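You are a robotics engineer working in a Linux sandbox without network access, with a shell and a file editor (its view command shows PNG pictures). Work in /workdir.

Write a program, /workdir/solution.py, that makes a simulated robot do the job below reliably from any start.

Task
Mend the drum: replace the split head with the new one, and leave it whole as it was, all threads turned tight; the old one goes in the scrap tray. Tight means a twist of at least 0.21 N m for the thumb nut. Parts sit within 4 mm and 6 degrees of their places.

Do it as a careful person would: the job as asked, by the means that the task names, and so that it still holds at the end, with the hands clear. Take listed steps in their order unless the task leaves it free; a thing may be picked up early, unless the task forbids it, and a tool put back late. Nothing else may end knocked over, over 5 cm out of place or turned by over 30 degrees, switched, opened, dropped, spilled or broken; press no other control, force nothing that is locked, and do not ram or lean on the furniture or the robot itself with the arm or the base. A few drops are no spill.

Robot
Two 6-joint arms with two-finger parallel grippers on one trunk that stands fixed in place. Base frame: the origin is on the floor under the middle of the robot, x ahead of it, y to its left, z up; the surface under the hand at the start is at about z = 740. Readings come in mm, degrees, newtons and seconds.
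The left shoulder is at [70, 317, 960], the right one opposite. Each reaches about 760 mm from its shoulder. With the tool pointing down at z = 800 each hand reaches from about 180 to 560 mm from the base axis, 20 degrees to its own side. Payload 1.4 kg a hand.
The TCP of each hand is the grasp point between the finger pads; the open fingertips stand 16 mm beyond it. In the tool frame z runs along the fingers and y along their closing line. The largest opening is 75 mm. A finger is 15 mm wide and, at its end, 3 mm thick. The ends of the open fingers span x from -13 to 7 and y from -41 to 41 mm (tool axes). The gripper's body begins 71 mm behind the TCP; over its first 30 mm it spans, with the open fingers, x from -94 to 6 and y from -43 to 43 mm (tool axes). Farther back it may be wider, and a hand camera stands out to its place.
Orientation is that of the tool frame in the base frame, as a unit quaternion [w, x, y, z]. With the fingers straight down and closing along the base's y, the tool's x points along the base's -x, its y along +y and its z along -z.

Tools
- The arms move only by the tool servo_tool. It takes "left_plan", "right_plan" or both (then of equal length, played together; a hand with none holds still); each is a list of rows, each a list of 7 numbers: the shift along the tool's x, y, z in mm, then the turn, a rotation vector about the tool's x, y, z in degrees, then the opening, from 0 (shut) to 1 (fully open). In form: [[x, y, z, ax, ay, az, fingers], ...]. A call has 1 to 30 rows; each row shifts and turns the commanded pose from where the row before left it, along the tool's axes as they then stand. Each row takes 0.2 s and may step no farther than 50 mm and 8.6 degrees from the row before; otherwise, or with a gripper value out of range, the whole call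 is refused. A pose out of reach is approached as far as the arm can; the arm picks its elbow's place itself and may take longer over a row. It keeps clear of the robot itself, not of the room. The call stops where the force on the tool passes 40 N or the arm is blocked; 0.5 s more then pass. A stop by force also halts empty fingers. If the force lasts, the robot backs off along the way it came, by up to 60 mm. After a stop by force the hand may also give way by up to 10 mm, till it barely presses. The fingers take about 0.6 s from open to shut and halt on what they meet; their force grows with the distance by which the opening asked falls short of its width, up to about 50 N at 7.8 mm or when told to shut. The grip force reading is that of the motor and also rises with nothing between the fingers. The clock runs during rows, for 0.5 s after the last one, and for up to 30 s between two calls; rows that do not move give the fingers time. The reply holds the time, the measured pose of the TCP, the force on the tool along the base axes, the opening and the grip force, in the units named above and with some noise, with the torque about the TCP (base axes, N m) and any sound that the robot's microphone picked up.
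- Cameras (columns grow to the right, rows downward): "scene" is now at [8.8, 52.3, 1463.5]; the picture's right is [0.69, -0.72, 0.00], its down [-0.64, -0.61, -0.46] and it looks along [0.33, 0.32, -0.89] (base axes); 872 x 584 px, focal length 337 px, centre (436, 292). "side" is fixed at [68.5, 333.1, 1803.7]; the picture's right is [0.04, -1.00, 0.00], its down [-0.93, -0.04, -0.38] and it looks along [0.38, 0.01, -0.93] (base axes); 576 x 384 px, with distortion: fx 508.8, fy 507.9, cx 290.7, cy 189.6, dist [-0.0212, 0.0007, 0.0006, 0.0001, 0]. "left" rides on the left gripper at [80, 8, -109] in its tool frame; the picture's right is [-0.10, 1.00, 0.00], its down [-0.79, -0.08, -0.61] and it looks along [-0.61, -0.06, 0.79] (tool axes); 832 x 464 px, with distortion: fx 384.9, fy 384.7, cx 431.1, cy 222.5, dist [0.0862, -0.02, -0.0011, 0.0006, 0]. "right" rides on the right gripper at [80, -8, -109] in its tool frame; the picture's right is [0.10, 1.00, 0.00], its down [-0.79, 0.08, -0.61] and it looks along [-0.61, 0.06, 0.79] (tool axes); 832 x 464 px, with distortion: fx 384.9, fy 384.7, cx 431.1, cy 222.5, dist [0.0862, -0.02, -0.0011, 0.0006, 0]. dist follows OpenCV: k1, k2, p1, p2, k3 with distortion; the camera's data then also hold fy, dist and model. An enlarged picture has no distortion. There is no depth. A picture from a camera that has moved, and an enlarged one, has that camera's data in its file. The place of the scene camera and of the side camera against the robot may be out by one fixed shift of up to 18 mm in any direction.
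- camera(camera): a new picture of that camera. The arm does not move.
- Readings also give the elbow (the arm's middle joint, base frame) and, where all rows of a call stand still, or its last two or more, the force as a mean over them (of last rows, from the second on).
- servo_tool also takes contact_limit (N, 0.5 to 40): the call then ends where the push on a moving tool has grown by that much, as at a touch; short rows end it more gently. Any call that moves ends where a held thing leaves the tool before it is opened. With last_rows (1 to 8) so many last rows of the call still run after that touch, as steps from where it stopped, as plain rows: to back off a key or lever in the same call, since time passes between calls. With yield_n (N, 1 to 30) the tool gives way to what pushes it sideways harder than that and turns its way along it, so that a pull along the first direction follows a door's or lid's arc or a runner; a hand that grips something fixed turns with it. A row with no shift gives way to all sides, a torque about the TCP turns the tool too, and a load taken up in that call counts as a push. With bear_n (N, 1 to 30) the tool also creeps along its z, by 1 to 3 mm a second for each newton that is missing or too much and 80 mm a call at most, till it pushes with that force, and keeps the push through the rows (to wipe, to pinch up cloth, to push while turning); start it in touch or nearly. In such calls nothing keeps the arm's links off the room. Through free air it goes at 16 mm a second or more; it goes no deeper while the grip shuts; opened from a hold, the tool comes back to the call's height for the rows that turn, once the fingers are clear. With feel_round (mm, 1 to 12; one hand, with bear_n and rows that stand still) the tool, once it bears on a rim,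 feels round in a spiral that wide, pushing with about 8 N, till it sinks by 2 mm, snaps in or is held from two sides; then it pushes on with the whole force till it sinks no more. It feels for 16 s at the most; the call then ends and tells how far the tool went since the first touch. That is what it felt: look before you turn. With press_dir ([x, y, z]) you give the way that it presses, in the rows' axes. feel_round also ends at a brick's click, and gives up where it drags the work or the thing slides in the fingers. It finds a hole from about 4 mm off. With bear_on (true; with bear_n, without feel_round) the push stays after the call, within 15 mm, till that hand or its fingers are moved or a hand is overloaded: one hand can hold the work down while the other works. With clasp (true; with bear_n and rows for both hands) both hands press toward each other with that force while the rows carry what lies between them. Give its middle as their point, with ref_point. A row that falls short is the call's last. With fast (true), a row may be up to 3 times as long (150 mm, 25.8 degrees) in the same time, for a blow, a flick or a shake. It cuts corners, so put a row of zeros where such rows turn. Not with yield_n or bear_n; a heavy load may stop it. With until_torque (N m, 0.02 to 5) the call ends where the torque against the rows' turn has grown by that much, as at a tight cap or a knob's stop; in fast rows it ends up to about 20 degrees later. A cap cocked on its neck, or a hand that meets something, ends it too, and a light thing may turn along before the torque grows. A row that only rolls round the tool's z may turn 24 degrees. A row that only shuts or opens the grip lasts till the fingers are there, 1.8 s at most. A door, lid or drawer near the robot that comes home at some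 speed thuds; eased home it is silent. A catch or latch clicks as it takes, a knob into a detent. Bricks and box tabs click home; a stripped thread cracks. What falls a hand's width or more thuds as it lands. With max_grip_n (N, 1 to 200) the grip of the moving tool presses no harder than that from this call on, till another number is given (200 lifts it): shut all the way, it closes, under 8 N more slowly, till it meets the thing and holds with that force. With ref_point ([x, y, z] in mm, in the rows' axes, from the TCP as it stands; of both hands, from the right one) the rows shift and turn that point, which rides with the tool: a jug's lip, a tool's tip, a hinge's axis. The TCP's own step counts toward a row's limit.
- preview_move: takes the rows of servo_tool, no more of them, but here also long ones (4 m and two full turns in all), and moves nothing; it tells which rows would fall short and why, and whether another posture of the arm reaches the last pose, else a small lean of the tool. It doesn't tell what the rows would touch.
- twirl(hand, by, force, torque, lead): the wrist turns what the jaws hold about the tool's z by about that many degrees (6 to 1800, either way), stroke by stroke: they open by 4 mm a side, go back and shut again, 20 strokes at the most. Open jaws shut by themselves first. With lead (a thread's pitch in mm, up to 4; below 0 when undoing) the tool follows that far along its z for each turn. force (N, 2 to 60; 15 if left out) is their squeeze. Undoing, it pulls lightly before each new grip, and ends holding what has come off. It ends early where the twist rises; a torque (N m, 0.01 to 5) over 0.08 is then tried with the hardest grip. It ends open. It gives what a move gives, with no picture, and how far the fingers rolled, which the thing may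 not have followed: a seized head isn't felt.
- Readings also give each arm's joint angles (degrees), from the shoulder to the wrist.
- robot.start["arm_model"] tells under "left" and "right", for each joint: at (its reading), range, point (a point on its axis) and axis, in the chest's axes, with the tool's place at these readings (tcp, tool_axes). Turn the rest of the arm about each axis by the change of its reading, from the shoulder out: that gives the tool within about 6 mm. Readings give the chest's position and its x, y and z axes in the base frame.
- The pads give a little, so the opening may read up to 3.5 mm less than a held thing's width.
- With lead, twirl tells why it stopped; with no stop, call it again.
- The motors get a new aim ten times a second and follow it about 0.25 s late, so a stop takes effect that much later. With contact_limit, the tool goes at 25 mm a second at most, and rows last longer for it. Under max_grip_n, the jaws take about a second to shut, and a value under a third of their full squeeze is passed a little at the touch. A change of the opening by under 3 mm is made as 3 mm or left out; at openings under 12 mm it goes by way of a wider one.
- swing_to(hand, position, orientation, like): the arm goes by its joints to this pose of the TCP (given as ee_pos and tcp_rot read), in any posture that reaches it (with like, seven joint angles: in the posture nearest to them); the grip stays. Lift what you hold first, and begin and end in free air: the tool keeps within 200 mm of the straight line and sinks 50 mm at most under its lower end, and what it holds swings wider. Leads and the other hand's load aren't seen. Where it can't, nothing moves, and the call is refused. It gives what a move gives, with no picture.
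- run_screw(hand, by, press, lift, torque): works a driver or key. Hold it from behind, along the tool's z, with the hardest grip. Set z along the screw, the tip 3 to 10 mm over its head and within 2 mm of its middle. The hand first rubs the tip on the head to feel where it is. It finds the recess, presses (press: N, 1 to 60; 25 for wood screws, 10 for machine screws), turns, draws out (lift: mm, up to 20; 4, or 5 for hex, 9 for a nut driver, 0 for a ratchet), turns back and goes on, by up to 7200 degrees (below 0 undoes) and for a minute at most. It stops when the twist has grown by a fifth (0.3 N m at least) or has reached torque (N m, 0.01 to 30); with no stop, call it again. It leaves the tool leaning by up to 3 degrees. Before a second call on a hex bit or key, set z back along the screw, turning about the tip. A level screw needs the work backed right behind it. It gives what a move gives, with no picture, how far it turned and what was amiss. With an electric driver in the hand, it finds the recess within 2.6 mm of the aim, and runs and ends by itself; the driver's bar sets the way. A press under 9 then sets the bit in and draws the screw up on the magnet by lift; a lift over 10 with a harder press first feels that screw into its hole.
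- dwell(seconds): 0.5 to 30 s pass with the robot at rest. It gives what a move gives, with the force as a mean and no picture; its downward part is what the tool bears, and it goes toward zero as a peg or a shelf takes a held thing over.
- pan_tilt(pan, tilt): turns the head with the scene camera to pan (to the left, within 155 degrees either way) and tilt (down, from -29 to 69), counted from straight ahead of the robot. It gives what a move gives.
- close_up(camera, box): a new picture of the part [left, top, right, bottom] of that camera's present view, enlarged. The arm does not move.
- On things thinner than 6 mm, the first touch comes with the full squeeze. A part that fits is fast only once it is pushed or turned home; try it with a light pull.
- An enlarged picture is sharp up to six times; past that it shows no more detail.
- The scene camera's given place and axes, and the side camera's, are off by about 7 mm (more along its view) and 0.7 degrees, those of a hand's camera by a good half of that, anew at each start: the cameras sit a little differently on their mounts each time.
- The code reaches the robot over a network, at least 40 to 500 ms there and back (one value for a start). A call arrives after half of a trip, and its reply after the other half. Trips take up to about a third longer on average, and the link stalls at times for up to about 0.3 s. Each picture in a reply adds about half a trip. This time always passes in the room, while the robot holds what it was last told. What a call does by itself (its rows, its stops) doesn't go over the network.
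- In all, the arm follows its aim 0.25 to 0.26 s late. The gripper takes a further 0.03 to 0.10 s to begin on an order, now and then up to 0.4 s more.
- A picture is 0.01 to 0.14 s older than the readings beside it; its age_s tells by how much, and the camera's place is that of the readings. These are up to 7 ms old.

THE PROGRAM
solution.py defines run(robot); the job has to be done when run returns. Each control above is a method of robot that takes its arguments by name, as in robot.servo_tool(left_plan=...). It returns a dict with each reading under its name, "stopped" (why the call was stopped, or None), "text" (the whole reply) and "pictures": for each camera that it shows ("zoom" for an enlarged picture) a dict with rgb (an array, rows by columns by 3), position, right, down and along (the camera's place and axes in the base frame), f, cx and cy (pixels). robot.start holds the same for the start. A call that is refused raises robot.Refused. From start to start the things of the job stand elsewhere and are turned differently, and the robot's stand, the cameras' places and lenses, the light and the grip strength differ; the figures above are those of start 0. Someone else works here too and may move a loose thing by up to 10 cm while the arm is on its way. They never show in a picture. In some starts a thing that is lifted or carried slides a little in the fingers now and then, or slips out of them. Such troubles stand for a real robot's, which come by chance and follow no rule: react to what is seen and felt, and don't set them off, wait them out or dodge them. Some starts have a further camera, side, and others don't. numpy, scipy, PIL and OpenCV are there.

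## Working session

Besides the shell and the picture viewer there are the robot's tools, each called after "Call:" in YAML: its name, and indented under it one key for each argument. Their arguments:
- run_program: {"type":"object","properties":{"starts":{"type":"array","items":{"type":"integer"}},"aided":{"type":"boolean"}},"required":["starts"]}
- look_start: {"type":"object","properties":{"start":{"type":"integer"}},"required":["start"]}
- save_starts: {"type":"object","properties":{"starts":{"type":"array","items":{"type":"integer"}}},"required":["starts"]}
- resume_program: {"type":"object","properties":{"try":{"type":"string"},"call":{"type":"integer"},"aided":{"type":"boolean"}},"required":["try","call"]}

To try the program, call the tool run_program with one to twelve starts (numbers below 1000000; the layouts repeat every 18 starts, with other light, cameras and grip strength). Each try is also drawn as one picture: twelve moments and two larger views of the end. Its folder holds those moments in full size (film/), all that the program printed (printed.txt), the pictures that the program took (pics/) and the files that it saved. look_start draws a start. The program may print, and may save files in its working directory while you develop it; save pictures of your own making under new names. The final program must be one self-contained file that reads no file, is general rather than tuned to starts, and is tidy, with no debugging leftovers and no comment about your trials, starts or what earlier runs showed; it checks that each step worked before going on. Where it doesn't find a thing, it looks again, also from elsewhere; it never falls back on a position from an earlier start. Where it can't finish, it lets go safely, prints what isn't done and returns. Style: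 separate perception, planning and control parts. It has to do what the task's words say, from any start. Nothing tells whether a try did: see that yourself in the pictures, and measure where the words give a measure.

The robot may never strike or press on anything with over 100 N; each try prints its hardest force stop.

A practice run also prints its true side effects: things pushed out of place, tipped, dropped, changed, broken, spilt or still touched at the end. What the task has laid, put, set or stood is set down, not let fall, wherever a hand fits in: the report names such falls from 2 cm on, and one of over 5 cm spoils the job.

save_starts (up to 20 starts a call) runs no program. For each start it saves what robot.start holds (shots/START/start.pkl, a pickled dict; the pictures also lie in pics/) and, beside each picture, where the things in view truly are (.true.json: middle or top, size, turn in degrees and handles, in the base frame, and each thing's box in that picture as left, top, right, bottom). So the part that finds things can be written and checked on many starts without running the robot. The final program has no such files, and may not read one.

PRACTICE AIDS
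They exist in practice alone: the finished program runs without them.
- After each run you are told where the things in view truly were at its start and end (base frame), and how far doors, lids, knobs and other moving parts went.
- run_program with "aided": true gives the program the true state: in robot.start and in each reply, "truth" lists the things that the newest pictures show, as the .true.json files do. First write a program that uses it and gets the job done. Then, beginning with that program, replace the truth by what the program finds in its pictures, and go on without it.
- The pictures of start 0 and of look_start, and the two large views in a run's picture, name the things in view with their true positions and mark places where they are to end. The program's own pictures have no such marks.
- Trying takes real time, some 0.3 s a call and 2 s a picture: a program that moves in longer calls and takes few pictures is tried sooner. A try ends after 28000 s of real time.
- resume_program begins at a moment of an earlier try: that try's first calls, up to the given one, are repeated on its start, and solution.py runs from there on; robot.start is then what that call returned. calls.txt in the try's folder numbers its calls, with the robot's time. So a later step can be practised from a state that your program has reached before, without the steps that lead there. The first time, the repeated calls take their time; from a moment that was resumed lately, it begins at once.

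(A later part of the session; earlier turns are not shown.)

```bash
cd /workdir && for x in "38 442" "39 741" "47 967" "67 890"; do set -- $x; echo == $x; grep -B9 "MISHAP # $2" runs/025_start$1/notes.txt | grep -v core | cut -c1-170; grep -B300 "MISHAP # $2" runs/025_start$1/notes.txt | grep "^NUT" | tail -1; done; grep -c "let go miss" runs/025*/notes.txt | tr '\n' ' ' | sed 's/runs.025_start//g; s/.notes.txt//g'
```

```text
== 38 442
 look drum r 0.4 # 433 sup 0.45 n 335 sur 0 d [ 0.6 -1.4  0.   0.3] est [484.7  68.5] 1.5 true [488, 65, 783] -43 0
   settle miss [-0.7   0.52 -0.9 ] lead [-1.37  1.11 -5.49]
   stroke 149.9 -> 4.57  homing [-0. -0.] end miss [ 1.19 -0.2   0.95] w 27.7 Mz -0.12 F [-7.7 -3.6 -0.3]
 look drum r 0.4 # 438 sup 0.44 n 334 sur 0 d [ 1.  -1.4  0.1  0.2] est [484.5  68.5] 1.5 true [488, 65, 783] -43 0
   settle miss [ 0.2  -0.49  0.83] lead [-1.16  0.96 -5.21]
   stroke 149.8 -> 4.99  homing [-0. -0.] end miss [ 1.01  0.07 -0.18] w 27.8 Mz -0.06 F [-6.9 -3.  -0.2]
   let go miss [4.13 2.06 9.86] 41.9 [-2.7 -0.6 -0.8]
MISHAP # 442 let_go < swing < regrip < take_off < remove_nuts | the fingers did not come free of the fourth nut
NUT 3 right 16 -48 102 t 679.3
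== 39 741
 look drum r 0.4 # 732 sup 0.37 n 597 sur 3 d [-1.  -2.2 -0.1  0.9] est [415.   -2.5] 89.3 true [417, -12, 783] -135 0
   settle miss [0.65 1.75 2.17] lead [-2.37 -0.54 -2.03]
   stroke -130.8 -> 5.05  homing [1.03 5.51] end miss [0.28 1.28 0.13] w 27.8 Mz 0.03 F [-6.1 -6.8  0.3]
 look drum r 0.4 # 737 sup 0.36 n 590 sur 2 d [-1.3 -1.4 -0.2  0.4] est [416.   -2.6] 90.2 true [417, -12, 783] -134 0
   settle miss [-2.44  1.77 -0.29] lead [-2.56 -1.06 -2.68]
   stroke -130.5 -> 4.69  homing [0.87 5.35] end miss [ 0.21  3.12 -0.96] w 27.8 Mz 0.05 F [-4.7 -5.4 -1.2]
   let go miss [ 1.99 -3.43 10.67] 41.9 [ 6.   3.7 -0.5]
MISHAP # 741 let_go < swing < regrip < run_down < fit_nuts | the fingers did not come free of the fourth nut
NUT 3 right 30 -32 98 t 809.5
== 47 967
 look drum s 0.4 # 962 sup 0.54 n 1112 sur 3 d [-0.6  0.4 -0.7  0. ] est [421.4   9. ] -4.3 true [431, 10, 783] -139 0
   stroke -4.4 -> 0.64  homing [-0.3  0.1] end miss [1.06 0.63 1.44] w 27.7 Mz 0.19 F [-7.5  2.3  0.3]
   twist 0.19 true [530, 2, 831] -43 0 true [431, 10, 783] -139 0
 look drum s 0.4 # 964 sup 0.53 n 1114 sur 3 d [-0.5  0.3 -0.8  0.1] est [421.4   9.1] -4.3 true [431, 10, 783] -139 0
   stroke -4.1 -> 0.63  homing [-0.3  0.1] end miss [0.95 0.74 1.65] w 27.7 Mz 0.11 F [-7.1  2.1 -0.3]
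   twist 0.11 true [530, 2, 831] -46 0 true [431, 10, 783] -139 0
   let go miss [ 8.33  5.69 12.55] 41.7 [ 3.5 -3.1 -4.1]
MISHAP # 967 let_go < swing < regrip < draw_up < tighten < tighten_nuts | the fingers did not come free of the first nut
NUT 0 left 36 -93 27 t 2004.0
== 67 890
 look drum l 0.4 # 881 sup 0.59 n 247 sur 4 d [ 1.  -2.6 -0.3  0.2] est [422.8   4.7] 92.4 true [418, 7, 783] -133 0
   settle miss [-2.59  0.17  0.7 ] lead [2.15 1.93 2.83]
   stroke -120.1 -> 1.50  homing [-0. -0.] end miss [1.73 0.42 0.42] w 27.8 Mz 0.05 F [-9.4  3.6 -0.1]
 look drum l 0.4 # 886 sup 0.59 n 246 sur 4 d [ 1.3 -3.  -0.3 -0.1] est [423.    4.9] 92.3 true [418, 7, 783] -134 0
   settle miss [ 1.76 -0.51  2.39] lead [2.92 1.88 2.63]
   stroke -120.6 -> 1.16  homing [-0. -0.] end miss [ 1.27 -0.09  2.62] w 28.0 Mz 0.05 F [-11.2   4.5  -0.4]
   let go miss [ 8.79  1.95 11.08] 41.9 [-5.5  2.4 -3. ]
MISHAP # 890 let_go < swing < regrip < run_down < fit_nuts | the fingers did not come free of the fourth nut
NUT 3 left 36 -92 28 t 1573.7
36:0 38:2 39:4 44:0 47:1 55:0 58:0 59:0 63:0 66:0 67:1 69:0 
```

```bash
cd /workdir && wc -l src/*.py && cat build.sh && ls dev runs | head -120
```

```text
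   189 src/00_geometry.py
   297 src/10_edges.py
   231 src/20_shapes.py
   182 src/25_scene.py
    59 src/27_fallen.py
   120 src/30_estimate.py
   307 src/40_world.py
   360 src/45_plans.py
   275 src/50_arm.py
   182 src/60_eyes.py
   193 src/65_crew.py
   296 src/70_nuts.py
   102 src/75_hoop.py
   145 src/80_heads.py
   192 src/90_job.py
  3130 total
#!/bin/bash
# usage: build.sh [dev files...]
cd /workdir; cat src/*.py "$@" > solution.py; python3 -c "import ast;ast.parse(open('solution.py').read())"
dev:
calls.py
ck.py
cmd.py
creep.py
devlib.py
e1.py
e10.py
e11.py
e12.py
e2.py
e3.py
e4.py
e5.py
e6.py
e7.py
e8.py
e9.py
explib.py
explib2.py
h1.py
kin.py
lib3.py
lib4.py
maps.pkl
mock.py
mockall.sh
model0.py
mont.py
off.py
p1.py
p2.py
p3.py
p4.py
p5.py
p6.py
pic.py
pics.py
r1.py
s1.py
s2.py
s3.py
s4.py
t1.py
t2.py
t3.py
t4.py
t5.py
t6.py
t7.py
t8.py
t9.py
t_swing.py
tight.py
tools.py
track.py
vis.py
x_provoke.py
x_release.py

runs:
002_start0
003_start0
004_start0
005_start0
006_start0
007_start1
008_start1
009_start1
010_start1
011_start1
012_start1
012_start3
012_start5
012_start7
013_start18
013_start19
013_start20
013_start21
013_start22
013_start23
013_start24
013_start25
013_start30
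013_start35
014_start26
014_start27
014_start28
014_start29
014_start31
014_start32
014_start33
014_start34
016_start1
016_start2
016_start29
017_start1
017_start114
017_start29
018_start0
018_start1
018_start12
018_start14
018_start17
018_start2
018_start29
018_start5
019_start0
019_start1
019_start2
020_start1
020_start2
020_start4
020_start5
021_start0
022_start0
023_start36
023_start38
023_start39
023_start41
```

```bash
cd /workdir && cat src/00_geometry.py src/50_arm.py
```

```text
"""Replaces the split head of a small drum.

The scene camera finds the parts; the hands' cameras measure them again before every grip and, in doing so,
calibrate the arms. The thumb nuts and the hoop come off and are set down on the table, the split head goes in
the scrap tray, and the drum is put together with the new head and tightened crosswise.
"""

import collections
import copy
import itertools

import cv2
import numpy as np
from scipy.spatial.transform import Rotation

# ======================================================================================
# Geometry (mm and degrees; poses are 4 x 4 matrices)
# ======================================================================================

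UP = np.array([0.0, 0.0, 1.0])


def unit(v):
    v = np.asarray(v, float)
    return v / np.linalg.norm(v)


def rotvec(v):
    return cv2.Rodrigues(np.radians(np.asarray(v, float)))[0]


def logrot(R):
    return Rotation.from_matrix(R).as_rotvec(degrees=True)


def ortho(R):
    u, _, vt = np.linalg.svd(R)
    return u @ vt


def pose(R, p):
    T = np.eye(4)
    T[:3, :3], T[:3, 3] = R, p
    return T


def shift(x=0.0, y=0.0, z=0.0):
    return pose(np.eye(3), (x, y, z))


def turn(x=0.0, y=0.0, z=0.0):
    return pose(rotvec((x, y, z)), 0)


def upright(x, y, z, yaw=0.0):
    return pose(rotvec((0, 0, yaw)), (x, y, z))


def inv(T):
    return pose(T[:3, :3].T, -T[:3, :3].T @ T[:3, 3])


def apply(T, P):
    return np.asarray(P, float) @ T[:3, :3].T + T[:3, 3]


def twist(x):
    return pose(rotvec(x[3:6]), x[:3])


def untwist(T):
    return np.r_[T[:3, 3], logrot(T[:3, :3])]


def between(A, B, share):
    return A @ twist(share * untwist(inv(A) @ B))


def gentle_shares(count):
    """Shares of a way for so many rows, of which the first and the last are half as long."""
    speed = np.minimum(np.minimum(np.arange(count), np.arange(count)[::-1]) + 1, 2.0)
    return np.cumsum(speed) / speed.sum()


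def heading(v):
    return np.degrees(np.arctan2(v[1], v[0]))


def direction(yaw):
    return np.array([np.cos(np.radians(yaw)), np.sin(np.radians(yaw)), 0.0])


def wrap(angle, period=360.0):
    return (angle + period / 2) % period - period / 2


def tilt_of(T):
    return np.degrees(np.arccos(np.clip(T[2, 2], -1, 1)))


def levelled(T, z):
    return upright(T[0, 3], T[1, 3], z, heading(T[:, 0]))


def flat_distance(a, b):
    return float(np.hypot(a[0] - b[0], a[1] - b[1]))


def tool_turn(azimuth, lean=0.0, roll=0.0):
    """Fingers down with the camera on the side away from azimuth; lean tips the fingers toward azimuth."""
    return turn(z=azimuth) @ turn(y=-lean) @ turn(y=180) @ turn(z=roll)


def axis_rot(axis, angle):
    """Rotation matrices about a coordinate axis for an array of angles in radians."""
    angle = np.asarray(angle, float)
    R = np.zeros(angle.shape + (3, 3))
    i, j = (axis + 1) % 3, (axis + 2) % 3
    R[..., axis, axis] = 1
    R[..., i, i] = R[..., j, j] = np.cos(angle)
    R[..., j, i] = np.sin(angle)
    R[..., i, j] = -np.sin(angle)
    return R


class Kinematics:
    """Closed-form kinematics of one arm: a turntable, three parallel joints and a two-joint wrist.
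    Joint values count from the posture with the upper arm upright and the hand pointing straight ahead."""

    ZERO = np.array([0, 0, 90, 0, 90, 0.0])

    def __init__(self, start, side):
        model = start["arm_model"][side]
        moving = [i for i, (lo, hi) in enumerate(model["range"]) if hi > lo]
        chest = np.array(start["chest position"])
        T, points, axes = np.eye(4), [], []
        for i, zero in zip(moving, self.ZERO):
            point, axis = np.array(model["point"][i]) + chest, unit(model["axis"][i])
            points.append(apply(T, point))
            axes.append(T[:3, :3] @ axis)
            R = rotvec(axis * (zero - model["at"][i]))
            T = T @ pose(R, point - R @ point)
        tcp = apply(T, np.array(model["tcp"]) + chest)
        sign = np.sign([axes[i][k] for i, k in enumerate((2, 1, 1, 1, 2, 0))])
        ends = (np.array(model["range"])[moving] - self.ZERO[:, None]) * sign[:, None]
        self.lo, self.hi = ends.min(1), ends.max(1)
        plane = np.array([1.0, 0, 1])
        wrist = np.array([points[4][0], points[0][1], points[3][2]])
        self.base = np.array([points[0][0], points[0][1], points[1][2]])
        self.links = [(b - a) * plane for a, b in zip([self.base, *points[1:4]], [*points[1:4], wrist])]
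        self.tool = pose(rotvec((0, 90, 0)), (tcp - wrist) * plane)

    def frames(self, q):
        """Shoulder, elbow, first wrist joint and wrist centre, and the tool's pose, for rows of joint values."""
        a = np.radians(q)
        table = axis_rot(2, a[..., 0])
        points, p = [], self.base
        for i, link in enumerate(self.links):
            R = table @ axis_rot(1, a[..., 1:i + 1].sum(-1))
            p = p + R @ link
            points.append(p)
        T = np.zeros(a.shape[:-1] + (4, 4))
        T[..., :3, :3], T[..., :3, 3], T[..., 3, 3] = R @ axis_rot(2, a[..., 4]) @ axis_rot(0, a[..., 5]), p, 1
        return points, T @ self.tool

    def forward(self, q):
        return self.frames(q)[1]

    def inverse(self, T):
        """Elbow-up joint values for tool poses; not a number where the wrist is out of reach."""
        W = T @ inv(self.tool)
        p = W[..., :3, 3] - self.base
        q0 = np.arctan2(p[..., 1], p[..., 0])
        R = axis_rot(2, -q0) @ W[..., :3, :3]
        pitch = np.arctan2(-R[..., 2, 0], R[..., 0, 0])
        q4 = np.arcsin(np.clip(R[..., 1, 0], -1, 1))
        q5 = np.arctan2(-R[..., 1, 2], R[..., 1, 1])
        shoulder, upper, fore, hand = (complex(link[0], -link[2]) for link in self.links)
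        goal = np.hypot(p[..., 0], p[..., 1]) - 1j * p[..., 2] - shoulder - hand * np.exp(1j * pitch)
        cos = (np.abs(goal) ** 2 - abs(upper) ** 2 - abs(fore) ** 2) / (2 * abs(upper) * abs(fore))
        bend = np.arccos(np.where(np.abs(cos) <= 1, cos, np.nan))
        q2 = bend - np.angle(fore / upper)
        q1 = np.angle(goal / upper) - np.angle(abs(upper) + abs(fore) * np.exp(1j * bend))
        return wrap(np.degrees(np.stack([q0, q1, q2, pitch - q1 - q2, q4, q5], -1)))

    def margin(self, q):
        """Degrees to the nearest joint limit or to the stretched elbow; negative if out of reach."""
        room = np.minimum(np.minimum(q - self.lo, self.hi - q).min(-1), q[..., 2] + 62)
        return np.where(np.isnan(room), -90.0, room)


# ======================================================================================
# Control: the arms and the head
# ======================================================================================

class Unfinished(Exception):
    """The job cannot go on; the text says why."""


class Mishap(Exception):
    """A step did not go as planned; the robot looks again before it repeats the step."""


def needed(plan, trouble):
    """A plan that must have been found."""
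    if plan is None:
        raise Mishap(trouble)
    return plan


class SceneCamera:
    """The camera on the robot's head."""

    name = "scene"
    NOISE = np.array([0.3, 0.3, 0.6, 0.1, 0.1, 0.08])

    def __init__(self, robot):
        self.robot, self.lens = robot, Picture(robot.start["pictures"]["scene"])
        self.first = self.angles = np.array(robot.start["head pan, tilt"], float)
        self.given = self.lens.pose

    def turn_to(self, pan, tilt):
        self.robot.pan_tilt(pan=float(pan), tilt=float(tilt))
        self.angles = np.array([pan, tilt])
        self.given = turn(z=pan - self.first[0]) @ self.lens.pose @ turn(x=self.first[1] - tilt)

    def face(self, point):
        tilt = min(np.degrees(np.arctan2(self.given[2, 3] - point[2], np.hypot(*point[:2]) - 50)), 68)
        if np.hypot(*((self.angles - (heading(point), tilt)) * (np.cos(np.radians(tilt)), 1))) > 10:
            self.turn_to(heading(point), tilt)

    def picture(self, box=None):
        if box is None:
            pic = head_picture(self.robot.camera(camera=self.name)["pictures"][self.name])
        else:
            pic = head_picture(self.robot.close_up(camera=self.name, box=box)["pictures"]["zoom"])
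        self.given = pic.pose
        return pic


class Arm:
    """Moves a hand to true poses: it undoes the estimated errors and leads each joint by its friction."""

    FRICTION = np.array([0.25, 0.8, 0.7, 0.45, 0.35, 0.4])
    FULL_WIDTH = 75.0
    NOISE = np.array([0.12, 0.12, 0.12, 0.05, 0.05, 0.05])

    def __init__(self, robot, name, world):
        self.robot, self.name, self.estimator = robot, name, world.estimator
        self.kin = Kinematics(robot.start, name)
        self.estimator.add_arm(name, self.kin)
        self.reach = Reach(world, name, self.kin)
        self.q = None
        self._read(robot.start)
        self.command, self.aim, self.way = self.q.copy(), self.q.copy(), np.zeros(6)
        self.friction, self.sag = self.FRICTION.copy(), np.zeros(6)
        self.opening = self.width
        self.lens = Picture(robot.start["pictures"][name])
        self.given_mounts = [inv(self.kin.forward(self.q)) @ self.lens.pose]
        self.mount = self.given_mounts[0]
        self.load = self.load_pose = None               # name of the held part, and its pose in the tool's frame

    def _read(self, reply):
        prefix = self.name + "_"
        R = Rotation.from_quat(np.roll(reply[prefix + "tcp_rot"], -1)).as_matrix()
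        q = self.kin.inverse(pose(R, reply[prefix + "ee_pos"]))
        if self.q is not None:
            self.estimator.arm_moved(self.name, q - self.q)
        self.q, self.width, self.angles = q, reply[prefix + "grip_width"], reply[prefix + "joint angles"]
        self.torque = np.array(reply[prefix + "torque"])
        self.reply, self.force = reply, np.array(reply[prefix + "force"])  #DBG

    @property
    def tool(self):
        return self.estimator.tool(self.name, self.q)

    @property
    def camera(self):
        return self.tool @ self.mount

    def joints(self, T):
        return self.estimator.joints(self.name, T)

    def miss(self, T):
        """Where the hand is, seen from a pose that it was sent to."""
        return (inv(T) @ self.tool)[:3, 3]

    def hold(self, name, T):
        self.load, self.load_pose, self.reach.load = name, T, rim_balls(SHAPES[name], T)

    @property
    def gripping(self):
        """Whether something keeps the fingers wider open than they were told."""
        return self.width > self.opening + 1

    def unload(self):
        self.load, self.load_pose, self.reach.load = None, None, np.zeros((0, 4))

    def picture(self, box=None, masked=True):
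        """A picture from the hand's camera; the joint values are brought up to that moment."""
        if box is None:
            pic = Picture(self.robot.camera(camera=self.name)["pictures"][self.name])
        else:
            pic = Picture(self.robot.close_up(camera=self.name, box=box)["pictures"]["zoom"])
        first = self.given_mounts[0]
        self.given_mounts.append(inv(self.kin.forward(self.q)) @ pic.pose)
        given = first @ twist(np.median([untwist(inv(first) @ T) for T in self.given_mounts[-40:]], axis=0))
        self.q = self.kin.inverse(pic.pose @ inv(given))
        if masked:
            for hull in Fingers(self.width).hulls():
                pic.block(apply(inv(self.mount), hull))
        return pic

    def _send(self, commands, opening, **options):
        """Play commanded joint values as rows; returns whether a torque that was asked for ended them."""
        if np.isnan(commands).any():
            raise Mishap(f"a pose is beyond the {self.name} arm's reach")
        most = 3.0 if options.get("fast") else 1.0
        rows, ends, at = [], [], self.kin.forward(self.command)
        for goal in self.kin.forward(np.clip(commands, self.kin.lo + 0.5, self.kin.hi - 0.5)):
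            step = untwist(inv(at) @ goal)
            count = int(max(np.linalg.norm(step[:3]) / 49, np.linalg.norm(step[3:]) / 8.55) / most) + 1
            for k in range(count, 0, -1):
                step = np.round(untwist(inv(at) @ goal) / k, 8)
                at = at @ twist(step)
                rows.append([*step.tolist(), float(np.clip(opening / self.FULL_WIDTH, 0, 1))])
                ends.append(at)
        for i in range(0, len(rows), 30):
            try:
                reply = self.robot.servo_tool(**{self.name + "_plan": rows[i:i + 30]}, **options)
            except self.robot.Refused as refusal:
                raise Mishap(f"a move was refused: {refusal}") from refusal
            self._read(reply)
            self.command, self.opening = self.kin.inverse(ends[i:i + 30][-1]), opening
            if reply["stopped"] or "out of reach" in reply["text"]:
                self.command, self.aim, self.way = self.q.copy(), self.q.copy(), np.zeros(6)
                if "torque grew" in (reply["stopped"] or ""):
                    return True
                raise Mishap(reply["stopped"] or f"a pose is beyond the {self.name} arm's reach")
        return False

    def _anchor(self):
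        """Command the present pose outright, since the small errors of rows add up in the commanded pose."""
        command = self.q + self.sag
        T = self.kin.forward(command)
        try:
            reply = self.robot.swing_to(hand=self.name, position=T[:3, 3].tolist(), like=self.angles,
                                        orientation=np.roll(Rotation.from_matrix(T[:3, :3]).as_quat(), 1).tolist())
        except self.robot.Refused:
            note('   anchor refused')  #DBG
            return
        before = self.q  #DBG
        self._read(reply)
        if np.abs(self.q - before).max() > 0.5: note('   anchor moved', self.q - before)  #DBG
        self.command, self.aim, self.way = self.q.copy() if reply["stopped"] else command, self.q.copy(), np.zeros(6)

    def play(self, path, opening=None, free=False, **options):
        """Follow read joint values, each joint led by its friction in the way that it is going; a new opening is
        set first. A move through free air also tells how large that friction is."""
        if np.isnan(path).any():
            raise Mishap(f"a pose is beyond the {self.name} arm's reach")
        opening = self.opening if opening is None else opening
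        commands = [self.command] * (2 if opening < self.opening else int(opening > self.opening))
        trailing, run = self.q.copy() if free else self.aim.copy(), np.zeros(6)
        for q in path:
            way = np.where(np.abs(q - trailing) > 0.03, np.sign(q - trailing), self.way)
            run = np.where(way == self.way, run, 0) + 0.7 * np.abs(q - trailing)
            trailing += 0.7 * (q - trailing)
            self.way, self.aim = way, q
            commands.append(q + self.sag + way * self.friction)
        twisted = self._send(commands, opening, **options)
        if free:
            short = np.clip(self.aim - self.q, -0.6, 0.6) * (run > 0.8)
            self.sag = np.clip(self.sag + 0.1 * short, -0.5, 0.5)
            self.friction = np.clip(self.friction + 0.15 * short * self.way, 0.4 * self.FRICTION, 2 * self.FRICTION)
        return twisted

    def line(self, T, step=25.0, angle=6.0):
        """Read joint values along the straight way to a true pose."""
        start = self.estimator.tool(self.name, self.aim)
        move = untwist(inv(start) @ T)
        count = int(max(np.linalg.norm(move[:3]) / step, np.linalg.norm(move[3:]) / angle)) + 1
        return list(self.joints(np.array([between(start, T, (k + 1) / count) for k in range(count)])))

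    def glide(self, T, step=25.0, **options):
        """Go straight to a true pose, by steps of so many mm."""
        path = self.line(T, step)
        self.play(path + path[-1:], **options)

    def settle(self, T, step, lead=(0, 0, 0), **options):
        """Glide to a true pose, and again with a longer lead where the hand falls short; returns the lead to use next."""
        for _ in range(5):
            self.glide(T @ shift(*lead), step, **options)
            miss, options = self.miss(T), {}
            note('   settle miss', miss, 'lead', np.array(lead))  #DBG
            lead = np.clip(lead - 0.3 * miss, -7, 7)
            if np.linalg.norm(miss) < 4.5 and miss[2] < 3:
                break
        if np.linalg.norm(miss) > 7 or miss[2] > 4.5:
            raise Mishap("the fingers did not get round what they should grip")
        return lead

    def wind(self, T, drop, radius, turns):
        """Go down from a true pose on a narrow helix, so that a hole finds its pin."""
        shares = np.linspace(0, 1, 8 * turns + 1)[1:]
        poses = [shift(*(radius * min(3 * s, 1) * direction(360 * turns * s) - drop * s * UP)) @ T for s in shares]
        self.play(list(self.joints(np.array(poses + [shift(z=-drop) @ T] * 2))))

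    def travel(self, goal, opening=None, step=35.0, angle=7.5, rest=2):
        """Go by the joints, on a clear way, to read joint values; each leg starts and ends gently."""
        self._anchor()
        opening = self.opening if opening is None else opening
        stops = self.reach.route(self.aim, goal, max(self.width, opening)) if self.kin.margin(goal) > 0 else None
        path = [self.aim]
        for stop in needed(stops, f"the {self.name} arm finds no clear way"):
            poses = self.kin.forward(np.linspace(path[-1], stop, 9))
            moves = np.array([untwist(inv(a) @ b) for a, b in zip(poses[:-1], poses[1:])])
            count = int(8 * max(np.linalg.norm(moves[:, :3], axis=1).max() / step,
                                np.linalg.norm(moves[:, 3:], axis=1).max() / angle)) + 2
            path += list(path[-1] + np.outer(gentle_shares(count), stop - path[-1]))
        self.play(path[1:] + [goal] * rest, opening, free=True)
        note('   travel', self.name[0], 'miss', self.aim - self.q, 'fr', self.friction, 'sag', self.sag)  #DBG

    def relax(self):
        """Stop pressing on anything: aim at where the hand is."""
        self.aim, self.way = self.q.copy(), np.zeros(6)
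        self._send([self.q + self.sag], self.opening)

    def back_off(self):
        """Raise what is held a little; or open the empty fingers and draw them back."""
        if self.load:
            goals = [shift(z=np.clip(TABLE + 170 - self.tool[2, 3], 10, 40)) @ self.tool]
        else:
            self.grip(min(self.width + 16, self.FULL_WIDTH))
            goals = [self.tool @ shift(z=-30), shift(z=30) @ self.tool] * bool(self.tool[2, 3] < TABLE + 200)
        for T in goals:
            if self.kin.margin(self.joints(T)) > 0:
                self.glide(T, step=6)
                return

    def hoist(self, rise, step, drift=(0, 0, 0), **options):
        """Raise the hand, and again where the arm sags under its load."""
        goal = shift(*drift) @ shift(z=rise) @ self.tool
        top = goal[2, 3]
        for _ in range(3):
            self.glide(goal, step, **options)
            note('   hoist short', top - self.tool[2, 3])  #DBG
            if top - self.tool[2, 3] < 7:
                return
            goal, options = shift(z=top - self.tool[2, 3]) @ goal, {}
        raise Mishap(f"the {self.load} does not come up")

    def lower(self, T, most=12.0):
        """Go down to a true pose and on past it until the hand is held back; returns whether it was, about there."""
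        for beyond in np.arange(6.0, most + 7, 4.0):
            self.glide(shift(z=-beyond) @ T, step=3)
            note('   lower', beyond, 'miss', self.tool[:3, 3] - T[:3, 3], 'F', self.force)  #DBG
            if self.tool[2, 3] - T[2, 3] + beyond > 5:
                return self.tool[2, 3] - T[2, 3] < 14
        return False

    def grip(self, opening):
        """Set the fingers' opening in mm with the arm at rest."""
        self._send([self.command], opening)
```

```bash
cd /workdir && cat src/40_world.py
```

```text
# ======================================================================================
# Planning: what stands where, and how far an arm keeps from it
# ======================================================================================

PARKED = np.array([75.0, -17, 15, 72, 0, 0])            # of the left arm; the right one is its mirror image
HAND_CAMERA = (80, 0, -112)                             # in the tool's frame


def corner_distance(beside, above):
    """Signed distance from a prism, given the distances from its side and from its end."""
    return np.hypot(np.maximum(beside, 0), np.maximum(above, 0)) + np.minimum(np.maximum(beside, above), 0)


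def body_clearance(balls):
    """The gap between each ball (x, y, z, radius) and the room that the robot keeps free round its plate and trunk."""
    x, y, z, radius = np.moveaxis(balls, -1, 0)
    plate = corner_distance(np.maximum(x - PLATE[1, 0], np.abs(y) - PLATE[1, 1]), np.maximum(z - PLATE[1, 2], PLATE[0, 2] - z))
    return np.minimum(plate - 14, np.hypot(x, y) - 90) - radius


class World:
    """All that is known of the table and the parts. A part is fitted to the drum, stands somewhere, is held or is lost."""

    def __init__(self):
        self.estimator = Estimator()
        self.table = self.leaflet = None                    # top views of the distance to the edge of each
        self.surveyed = None                                # where the drum stood in those top views
        self.fitted = dict(AS_FOUND)                        # name: pose in the drum's frame
        self.standing = {}                                  # name: pose in the frame of its place on the table
        self.lost = {}                                      # name: pose at which it was last known
        self.touched = False                                # whether a hand was at the drum since it was last seen

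    def place(self, name, height=0.0):
        return self.estimator.place(name, height)

    def pose(self, name):
        if name in self.fitted:
            return self.place("drum") @ self.fitted[name]
        return self.place(name) @ self.standing.get(name, np.eye(4))

    def stand(self, name, T, sigma=(3, 3, 2)):
        self.estimator.put(name, T, sigma)
        self.standing[name] = inv(self.place(name)) @ T

    def toppled(self, name):
        return name in self.standing and tilt_of(self.standing[name]) > 0.1

    def stands_on(self, name, level):
        return name in self.standing and not self.toppled(name) and abs(self.standing[name][2, 3] - level) < 1

    def remove(self, name):
        self.fitted.pop(name, None)
        self.standing.pop(name, None)

    def lose(self, name, T):
        self.remove(name)
        self.lost[name] = T

    def touch(self):
        self.estimator.doubt("drum", 2, 1)
        self.touched = True

    def rod(self, i, height=0.0, drum="drum"):
        return (self.place(drum) @ rod_pose(i, height))[:3, 3]

    def astray(self):
        """The drum's pose against the place where it belongs."""
        return inv(self.place("home")) @ self.place("drum")

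    def share_astray(self):
        """How much of its leeway the drum has used up."""
        T = self.astray()
        return np.hypot(np.hypot(*T[:2, 3]) / 50, heading(T[:, 0]) / 30)

    def on_map(self, P):
        return P - self.place("survey")[:3, 3] + self.surveyed

    def ground(self, point):
        """The height at which a part that is let go over a point comes to lie."""
        if flat_distance(point, self.place("drum")[:3, 3]) < HEAD_RADIUS:
            return HEAD_SEAT + HEAD_HEIGHT
        if "rest" in self.standing and flat_distance(point, self.place("rest")[:3, 3]) < 35:
            return NEW_HEAD_LEVEL
        return TRAY_FLOOR if np.abs(apply(inv(self.place("tray")), point)[:2]).max() < TRAY_HALF else 0.0

    def lay(self, name, T):
        """Note a part that was found at a pose; one that lies about level on the ground is taken to do so exactly."""
        level = self.ground(T[:3, 3])
        flat = tilt_of(T) < (25 if name in NUTS else 3.5) and abs(T[2, 3] - TABLE - level) < 9 and level < HEAD_SEAT
        self.stand(name, levelled(T, TABLE + level) if flat else T)

    def vacant(self, name, middle):
        """Whether a lost part can have its middle at a point: off the leaflet, and not in the place of a like part."""
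        like = [other for other in (*self.standing, *(set(self.fitted) & set(NUTS)))
                if other != name and not isinstance(SHAPES[other], Block) and (other in NUTS) == (name in NUTS)]
        return (TopView.lookup(self.leaflet, self.on_map(middle)) > 0
                and all(np.linalg.norm(middle_of(SHAPES[other], self.pose(other)) - middle) > 24 for other in like))

    def cylinders(self):
        """(name, foot, radius, height) of upright cylinders that hold the round things."""
        middle, hoop_on = self.place("drum")[:3, 3], "hoop" in self.fitted
        out = [("drum", middle, HEAD_RADIUS, HEAD_SEAT + HEAD_HEIGHT)]
        out += [("fitted hoop", middle, HEAD_RADIUS, HOOP_SEAT + HOOP_HEIGHT)] * hoop_on
        for i, nut in enumerate(NUTS):
            foot = self.rod(i)
            out += [("lug", foot, 10, 46), (f"rod {i}", foot, 4, ROD_TOP)] + [("fitted hoop", foot, 13, NUT_SEAT)] * hoop_on
            if nut in self.fitted:
                out.append((f"knob {i}", foot, KNOB_RADIUS, self.fitted[nut][2, 3] + NUT_HEIGHT))
        for name in self.standing:
            shape, T = SHAPES[name], self.pose(name)
            middle, cos, sin = middle_of(shape, T), abs(T[2, 2]), np.hypot(*T[:2, 2])
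            out.append((name, middle * [1, 1, 0] + TABLE * UP, shape.radius + sin * shape.height / 4,
                        middle[2] - TABLE + cos * shape.height / 2 + sin * shape.radius))
        return out

    def clearance(self, balls, ignore=()):
        """The gap between each ball (x, y, z, radius) and the nearest obstacle."""
        def prism(side, top):
            return corner_distance(side, P[..., 2] - top)

        P = balls[..., :3]
        gap = P[..., 2] - (-np.inf if "table" in ignore else TABLE)
        if self.leaflet is not None:
            gap = np.minimum(gap, prism(TopView.lookup(self.leaflet, self.on_map(P)), TABLE + LEAFLET_HEIGHT) - 15)
        if "tray" in self.estimator.slots and "tray" not in ignore:
            wall = np.abs(np.abs(apply(inv(self.place("tray")), P)[..., :2]).max(-1) - TRAY_HALF + 2.5) - 2.5
            gap = np.minimum(gap, prism(wall, TABLE + TRAY_HEIGHT))
        for name, foot, radius, height in self.cylinders() if "drum" in self.estimator.slots else []:
            if name not in ignore:
                gap = np.minimum(gap, prism(np.hypot(P[..., 0] - foot[0], P[..., 1] - foot[1]) - radius, TABLE + height))
        return gap - balls[..., 3]


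def hand_balls(width):
    """Balls (x, y, z, radius) in the tool's frame that stand for the fingers, the gripper and its camera."""
    levels, backs, thick = np.array(Fingers.SECTIONS)[::-1].T
    balls = []
    for z in (16, 9, 2, -5, -11, -18, -26, -36, -48, -62):
        back = np.interp(z, levels, backs)
        balls += [(x, s * (width / 2 + np.interp(z, levels, thick)), z, 0)
                  for x in np.linspace(back, 6, int((6 - back) / 16) + 2) for s in (-1, 1)]
    balls += [(x, y, z, 0) for x in (-94, -44, 6) for y in (-44, 0, 44) for z in (-71, -101)]
    return np.array(balls + [(-44, 0, -125, 38), (-44, 0, -160, 38), (30, 0, -135, 18), (*HAND_CAMERA, 31)], float)


def rim_balls(shape, T):
    return np.column_stack([apply(T, shape.rim), np.zeros(len(shape.rim))])


class Reach:
    """Which poses one arm can take and how clear of everything it then is."""

    HAND = np.array([(-4, 0, 2, 16), (-12, 0, -20, 26), (-28, 0, -46, 40), (-44, 0, -88, 62), (-44, 0, -135, 48),
                     (30, 0, -130, 28), (*HAND_CAMERA, 35)], float)

    def __init__(self, world, side, kin):
        self.world, self.side, self.kin = world, side, kin
        self.load = np.zeros((0, 4))                        # balls of a held thing in the tool's frame
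        self.other_arm = np.zeros((0, 4))

    def holding(self, balls=()):
        """This arm as it would be with another load, or with none."""
        other = copy.copy(self)
        other.load = np.reshape(balls, (-1, 4))
        return other

    def joints(self, T):
        return self.world.estimator.joints(self.side, T)

    def tool(self, q):
        return self.world.estimator.tool(self.side, q)

    def balls(self, q, width, as_read=False):
        """Balls in the base frame for the hand, its load and the forearm, at rows of joint values."""
        T = self.kin.forward(q) if as_read else self.tool(q)
        hand = np.vstack([hand_balls(width), self.load])
        _, elbow, first, wrist = self.kin.frames(q)[0]
        links = np.stack([wrist, first, (2 * first + elbow) / 3, (first + 2 * elbow) / 3, elbow], -2)
        P = np.concatenate([hand[:, :3] @ np.swapaxes(T[..., :3, :3], -1, -2) + T[..., None, :3, 3], links], -2)
        radii = np.broadcast_to(np.r_[hand[:, 3], 44, 44, 40, 40, 45], P.shape[:-1])
        return np.concatenate([P, radii[..., None]], -1)

    def bulk(self, q):
        """(centres, radii) of balls that fill the whole arm, for what it hides from the scene camera."""
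        T, points = self.tool(q), self.kin.frames(q)[0]
        hand = self.HAND[:, :3] @ np.swapaxes(T[..., :3, :3], -1, -2) + T[..., None, :3, 3]
        links = [np.linspace(a, b, n, axis=-2) for a, b, n in zip(points[:-1], points[1:], (6, 7, 3))]
        return np.concatenate([hand, *links], -2), np.r_[self.HAND[:, 3], np.full(16, 44)]

    def hidden_share(self, poses, points, eye):
        """For each tool pose, the share of some points that the arm hides from an eye."""
        centres, radii = self.bulk(self.joints(np.asarray(poses)))
        rays = (eye - points) / np.linalg.norm(eye - points, axis=-1, keepdims=True)
        beside = np.linalg.norm(np.cross(centres[..., None, :] - points, rays), axis=-1)
        return (beside < radii[:, None]).any(-2).mean(-1)

    def room(self, q, width, ignore=(), margin=3.0):
        """Least gap for each row of joint values; far below zero where they are out of reach."""
        q = np.asarray(q)
        gaps = np.full(q.shape[:-1], -999.0)
        ok = self.kin.margin(q) > margin
        if ok.any():
            balls = self.balls(q[ok], width)
            gap = np.minimum(self.world.clearance(balls, ignore), body_clearance(self.balls(q[ok], width, as_read=True)))
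            for x in self.other_arm:
                gap = np.minimum(gap, np.linalg.norm(balls[..., :3] - x[:3], axis=-1) - balls[..., 3] - x[3])
            hand, upper_arm = balls[:, :-5], np.linspace(self.kin.base, balls[:, -1, :3], 4)[:3, :, None]
            own = np.linalg.norm(hand[..., :3] - upper_arm, axis=-1).min(0) - hand[..., 3] - 50
            gaps[ok] = np.minimum(gap.min(-1), own.min(-1))
        return gaps

    def ease(self, poses, width, ignore=()):
        """How freely the arm takes each tool pose: its gap to things and to its joints' limits, 15 at the most."""
        q = self.joints(np.asarray(poses))
        return np.minimum(np.minimum(self.room(q, width, ignore), self.kin.margin(q) - 2), 15)

    def goes_plainly(self, start, goal):
        """Whether the shut hand gets from one pose to another without a detour."""
        return Router(self, *self.joints(np.array([start, goal])), 0, 10).plain() is not None

    def route(self, start, goal, width):
        """Joint values to pass through on a clear way from start to goal; None if no way is found."""
        for gap in (32.0, 20.0, 10.0, 3.0):
            router = Router(self, start, goal, width, gap)
            stops = router.plain() if gap > 20 else router.find()
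            note('   route', stops and len(stops) - 2, gap)  #DBG
            if stops:
                return stops[1:]
        return None


class Router:
    """Finds a way in joint space that keeps a gap to everything; near its ends it may be as close as they are."""

    WEIGHTS = np.array([1, 1, 1, 0.5, 0.5, 0.35])

    def __init__(self, reach, start, goal, width, gap):
        self.reach, self.kin, self.width, self.gap = reach, reach.kin, width, gap
        self.ends = np.array([start, goal])
        self.end_rooms = reach.room(self.ends, width, margin=-20)
        self.end_places = self.kin.forward(self.ends)[:, :3, 3]
        self.margin = min(self.kin.margin(self.ends).min() - 1, 2)

    def clear(self, q):
        away = np.linalg.norm(self.kin.forward(q)[..., None, :3, 3] - self.end_places, axis=-1)
        need = np.minimum((self.end_rooms - 3 + 0.2 * away).min(-1), self.gap)
        return self.reach.room(q, self.width, margin=self.margin) >= need

    def passable(self, *stops):
        return all(self.clear(np.linspace(a, b, int(np.abs(b - a).max() / 2.5) + 6)).all() for a, b in zip(stops[:-1], stops[1:]))

    def lifted(self, q, rise):
        T = self.kin.forward(q)
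        inward = -direction(heading(T[:3, 3] - self.kin.base))
        for pull in (0, 40, 80, 140, -40, -80) if rise else ():
            high = self.kin.inverse(shift(*(rise * UP + pull * inward)) @ T)
            if self.kin.margin(high) > 2:
                return [high]
        return []

    def plain(self):
        """A way up, across and down; None if none of these is clear."""
        start, goal = self.ends
        for a, b in sorted(itertools.product((0, 40, 90, 160), repeat=2), key=sum):
            stops = [start, *self.lifted(start, a), *self.lifted(goal, b), goal]
            if self.passable(*stops):
                return stops
        return None

    def find(self):
        return self.plain() or self.shortened(self.search())

    def search(self):
        """Grow a random tree of ways from each end until the two meet."""
        rng = np.random.default_rng(0)
        trees = [[[end]] + [[end, q] for q in self.lifted(end, 40) if self.passable(end, q)] for end in self.ends]

        def nearest(tree, targets):
            gaps = np.linalg.norm((targets[:, None] - [way[-1] for way in tree]) * self.WEIGHTS, axis=-1)
            return [tree[k] for k in gaps.argmin(1)], gaps.min(1)

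        for _ in range(60):
            noise = rng.normal(0, (25, 35, 35, 12, 15, 60), (40, 6)) * rng.random((40, 1))
            noise[:, 3] -= noise[:, 1] + noise[:, 2]
            targets = self.ends[0] + rng.random((40, 1)) * (self.ends[1] - self.ends[0]) + noise
            for tree in trees:
                ways, gaps = nearest(tree, targets)
                tips = np.array([way[-1] for way in ways])
                steps = np.linspace(tips, tips + (targets - tips) * np.minimum(12 / gaps, 1)[:, None], 7)[1:]
                tree += [way + [q] for way, q, ok in zip(ways, steps[-1], self.clear(steps).all(0)) if ok]
            ways, gaps = nearest(trees[1], np.array([way[-1] for way in trees[0][-60:]]))
            for k in np.argsort(gaps)[:3]:
                first, second = trees[0][-60:][k], ways[k]
                if self.passable(first[-1], second[-1]):
                    return first + second[::-1]
        return None

    def shortened(self, stops):
        if stops is None:
            return None
        out, k = [stops[0]], 0
        while k < len(stops) - 1:
            k = next((j for j in range(len(stops) - 1, k + 1, -1) if self.passable(stops[k], stops[j])), k + 1)
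            out.append(stops[k])
        return out
```

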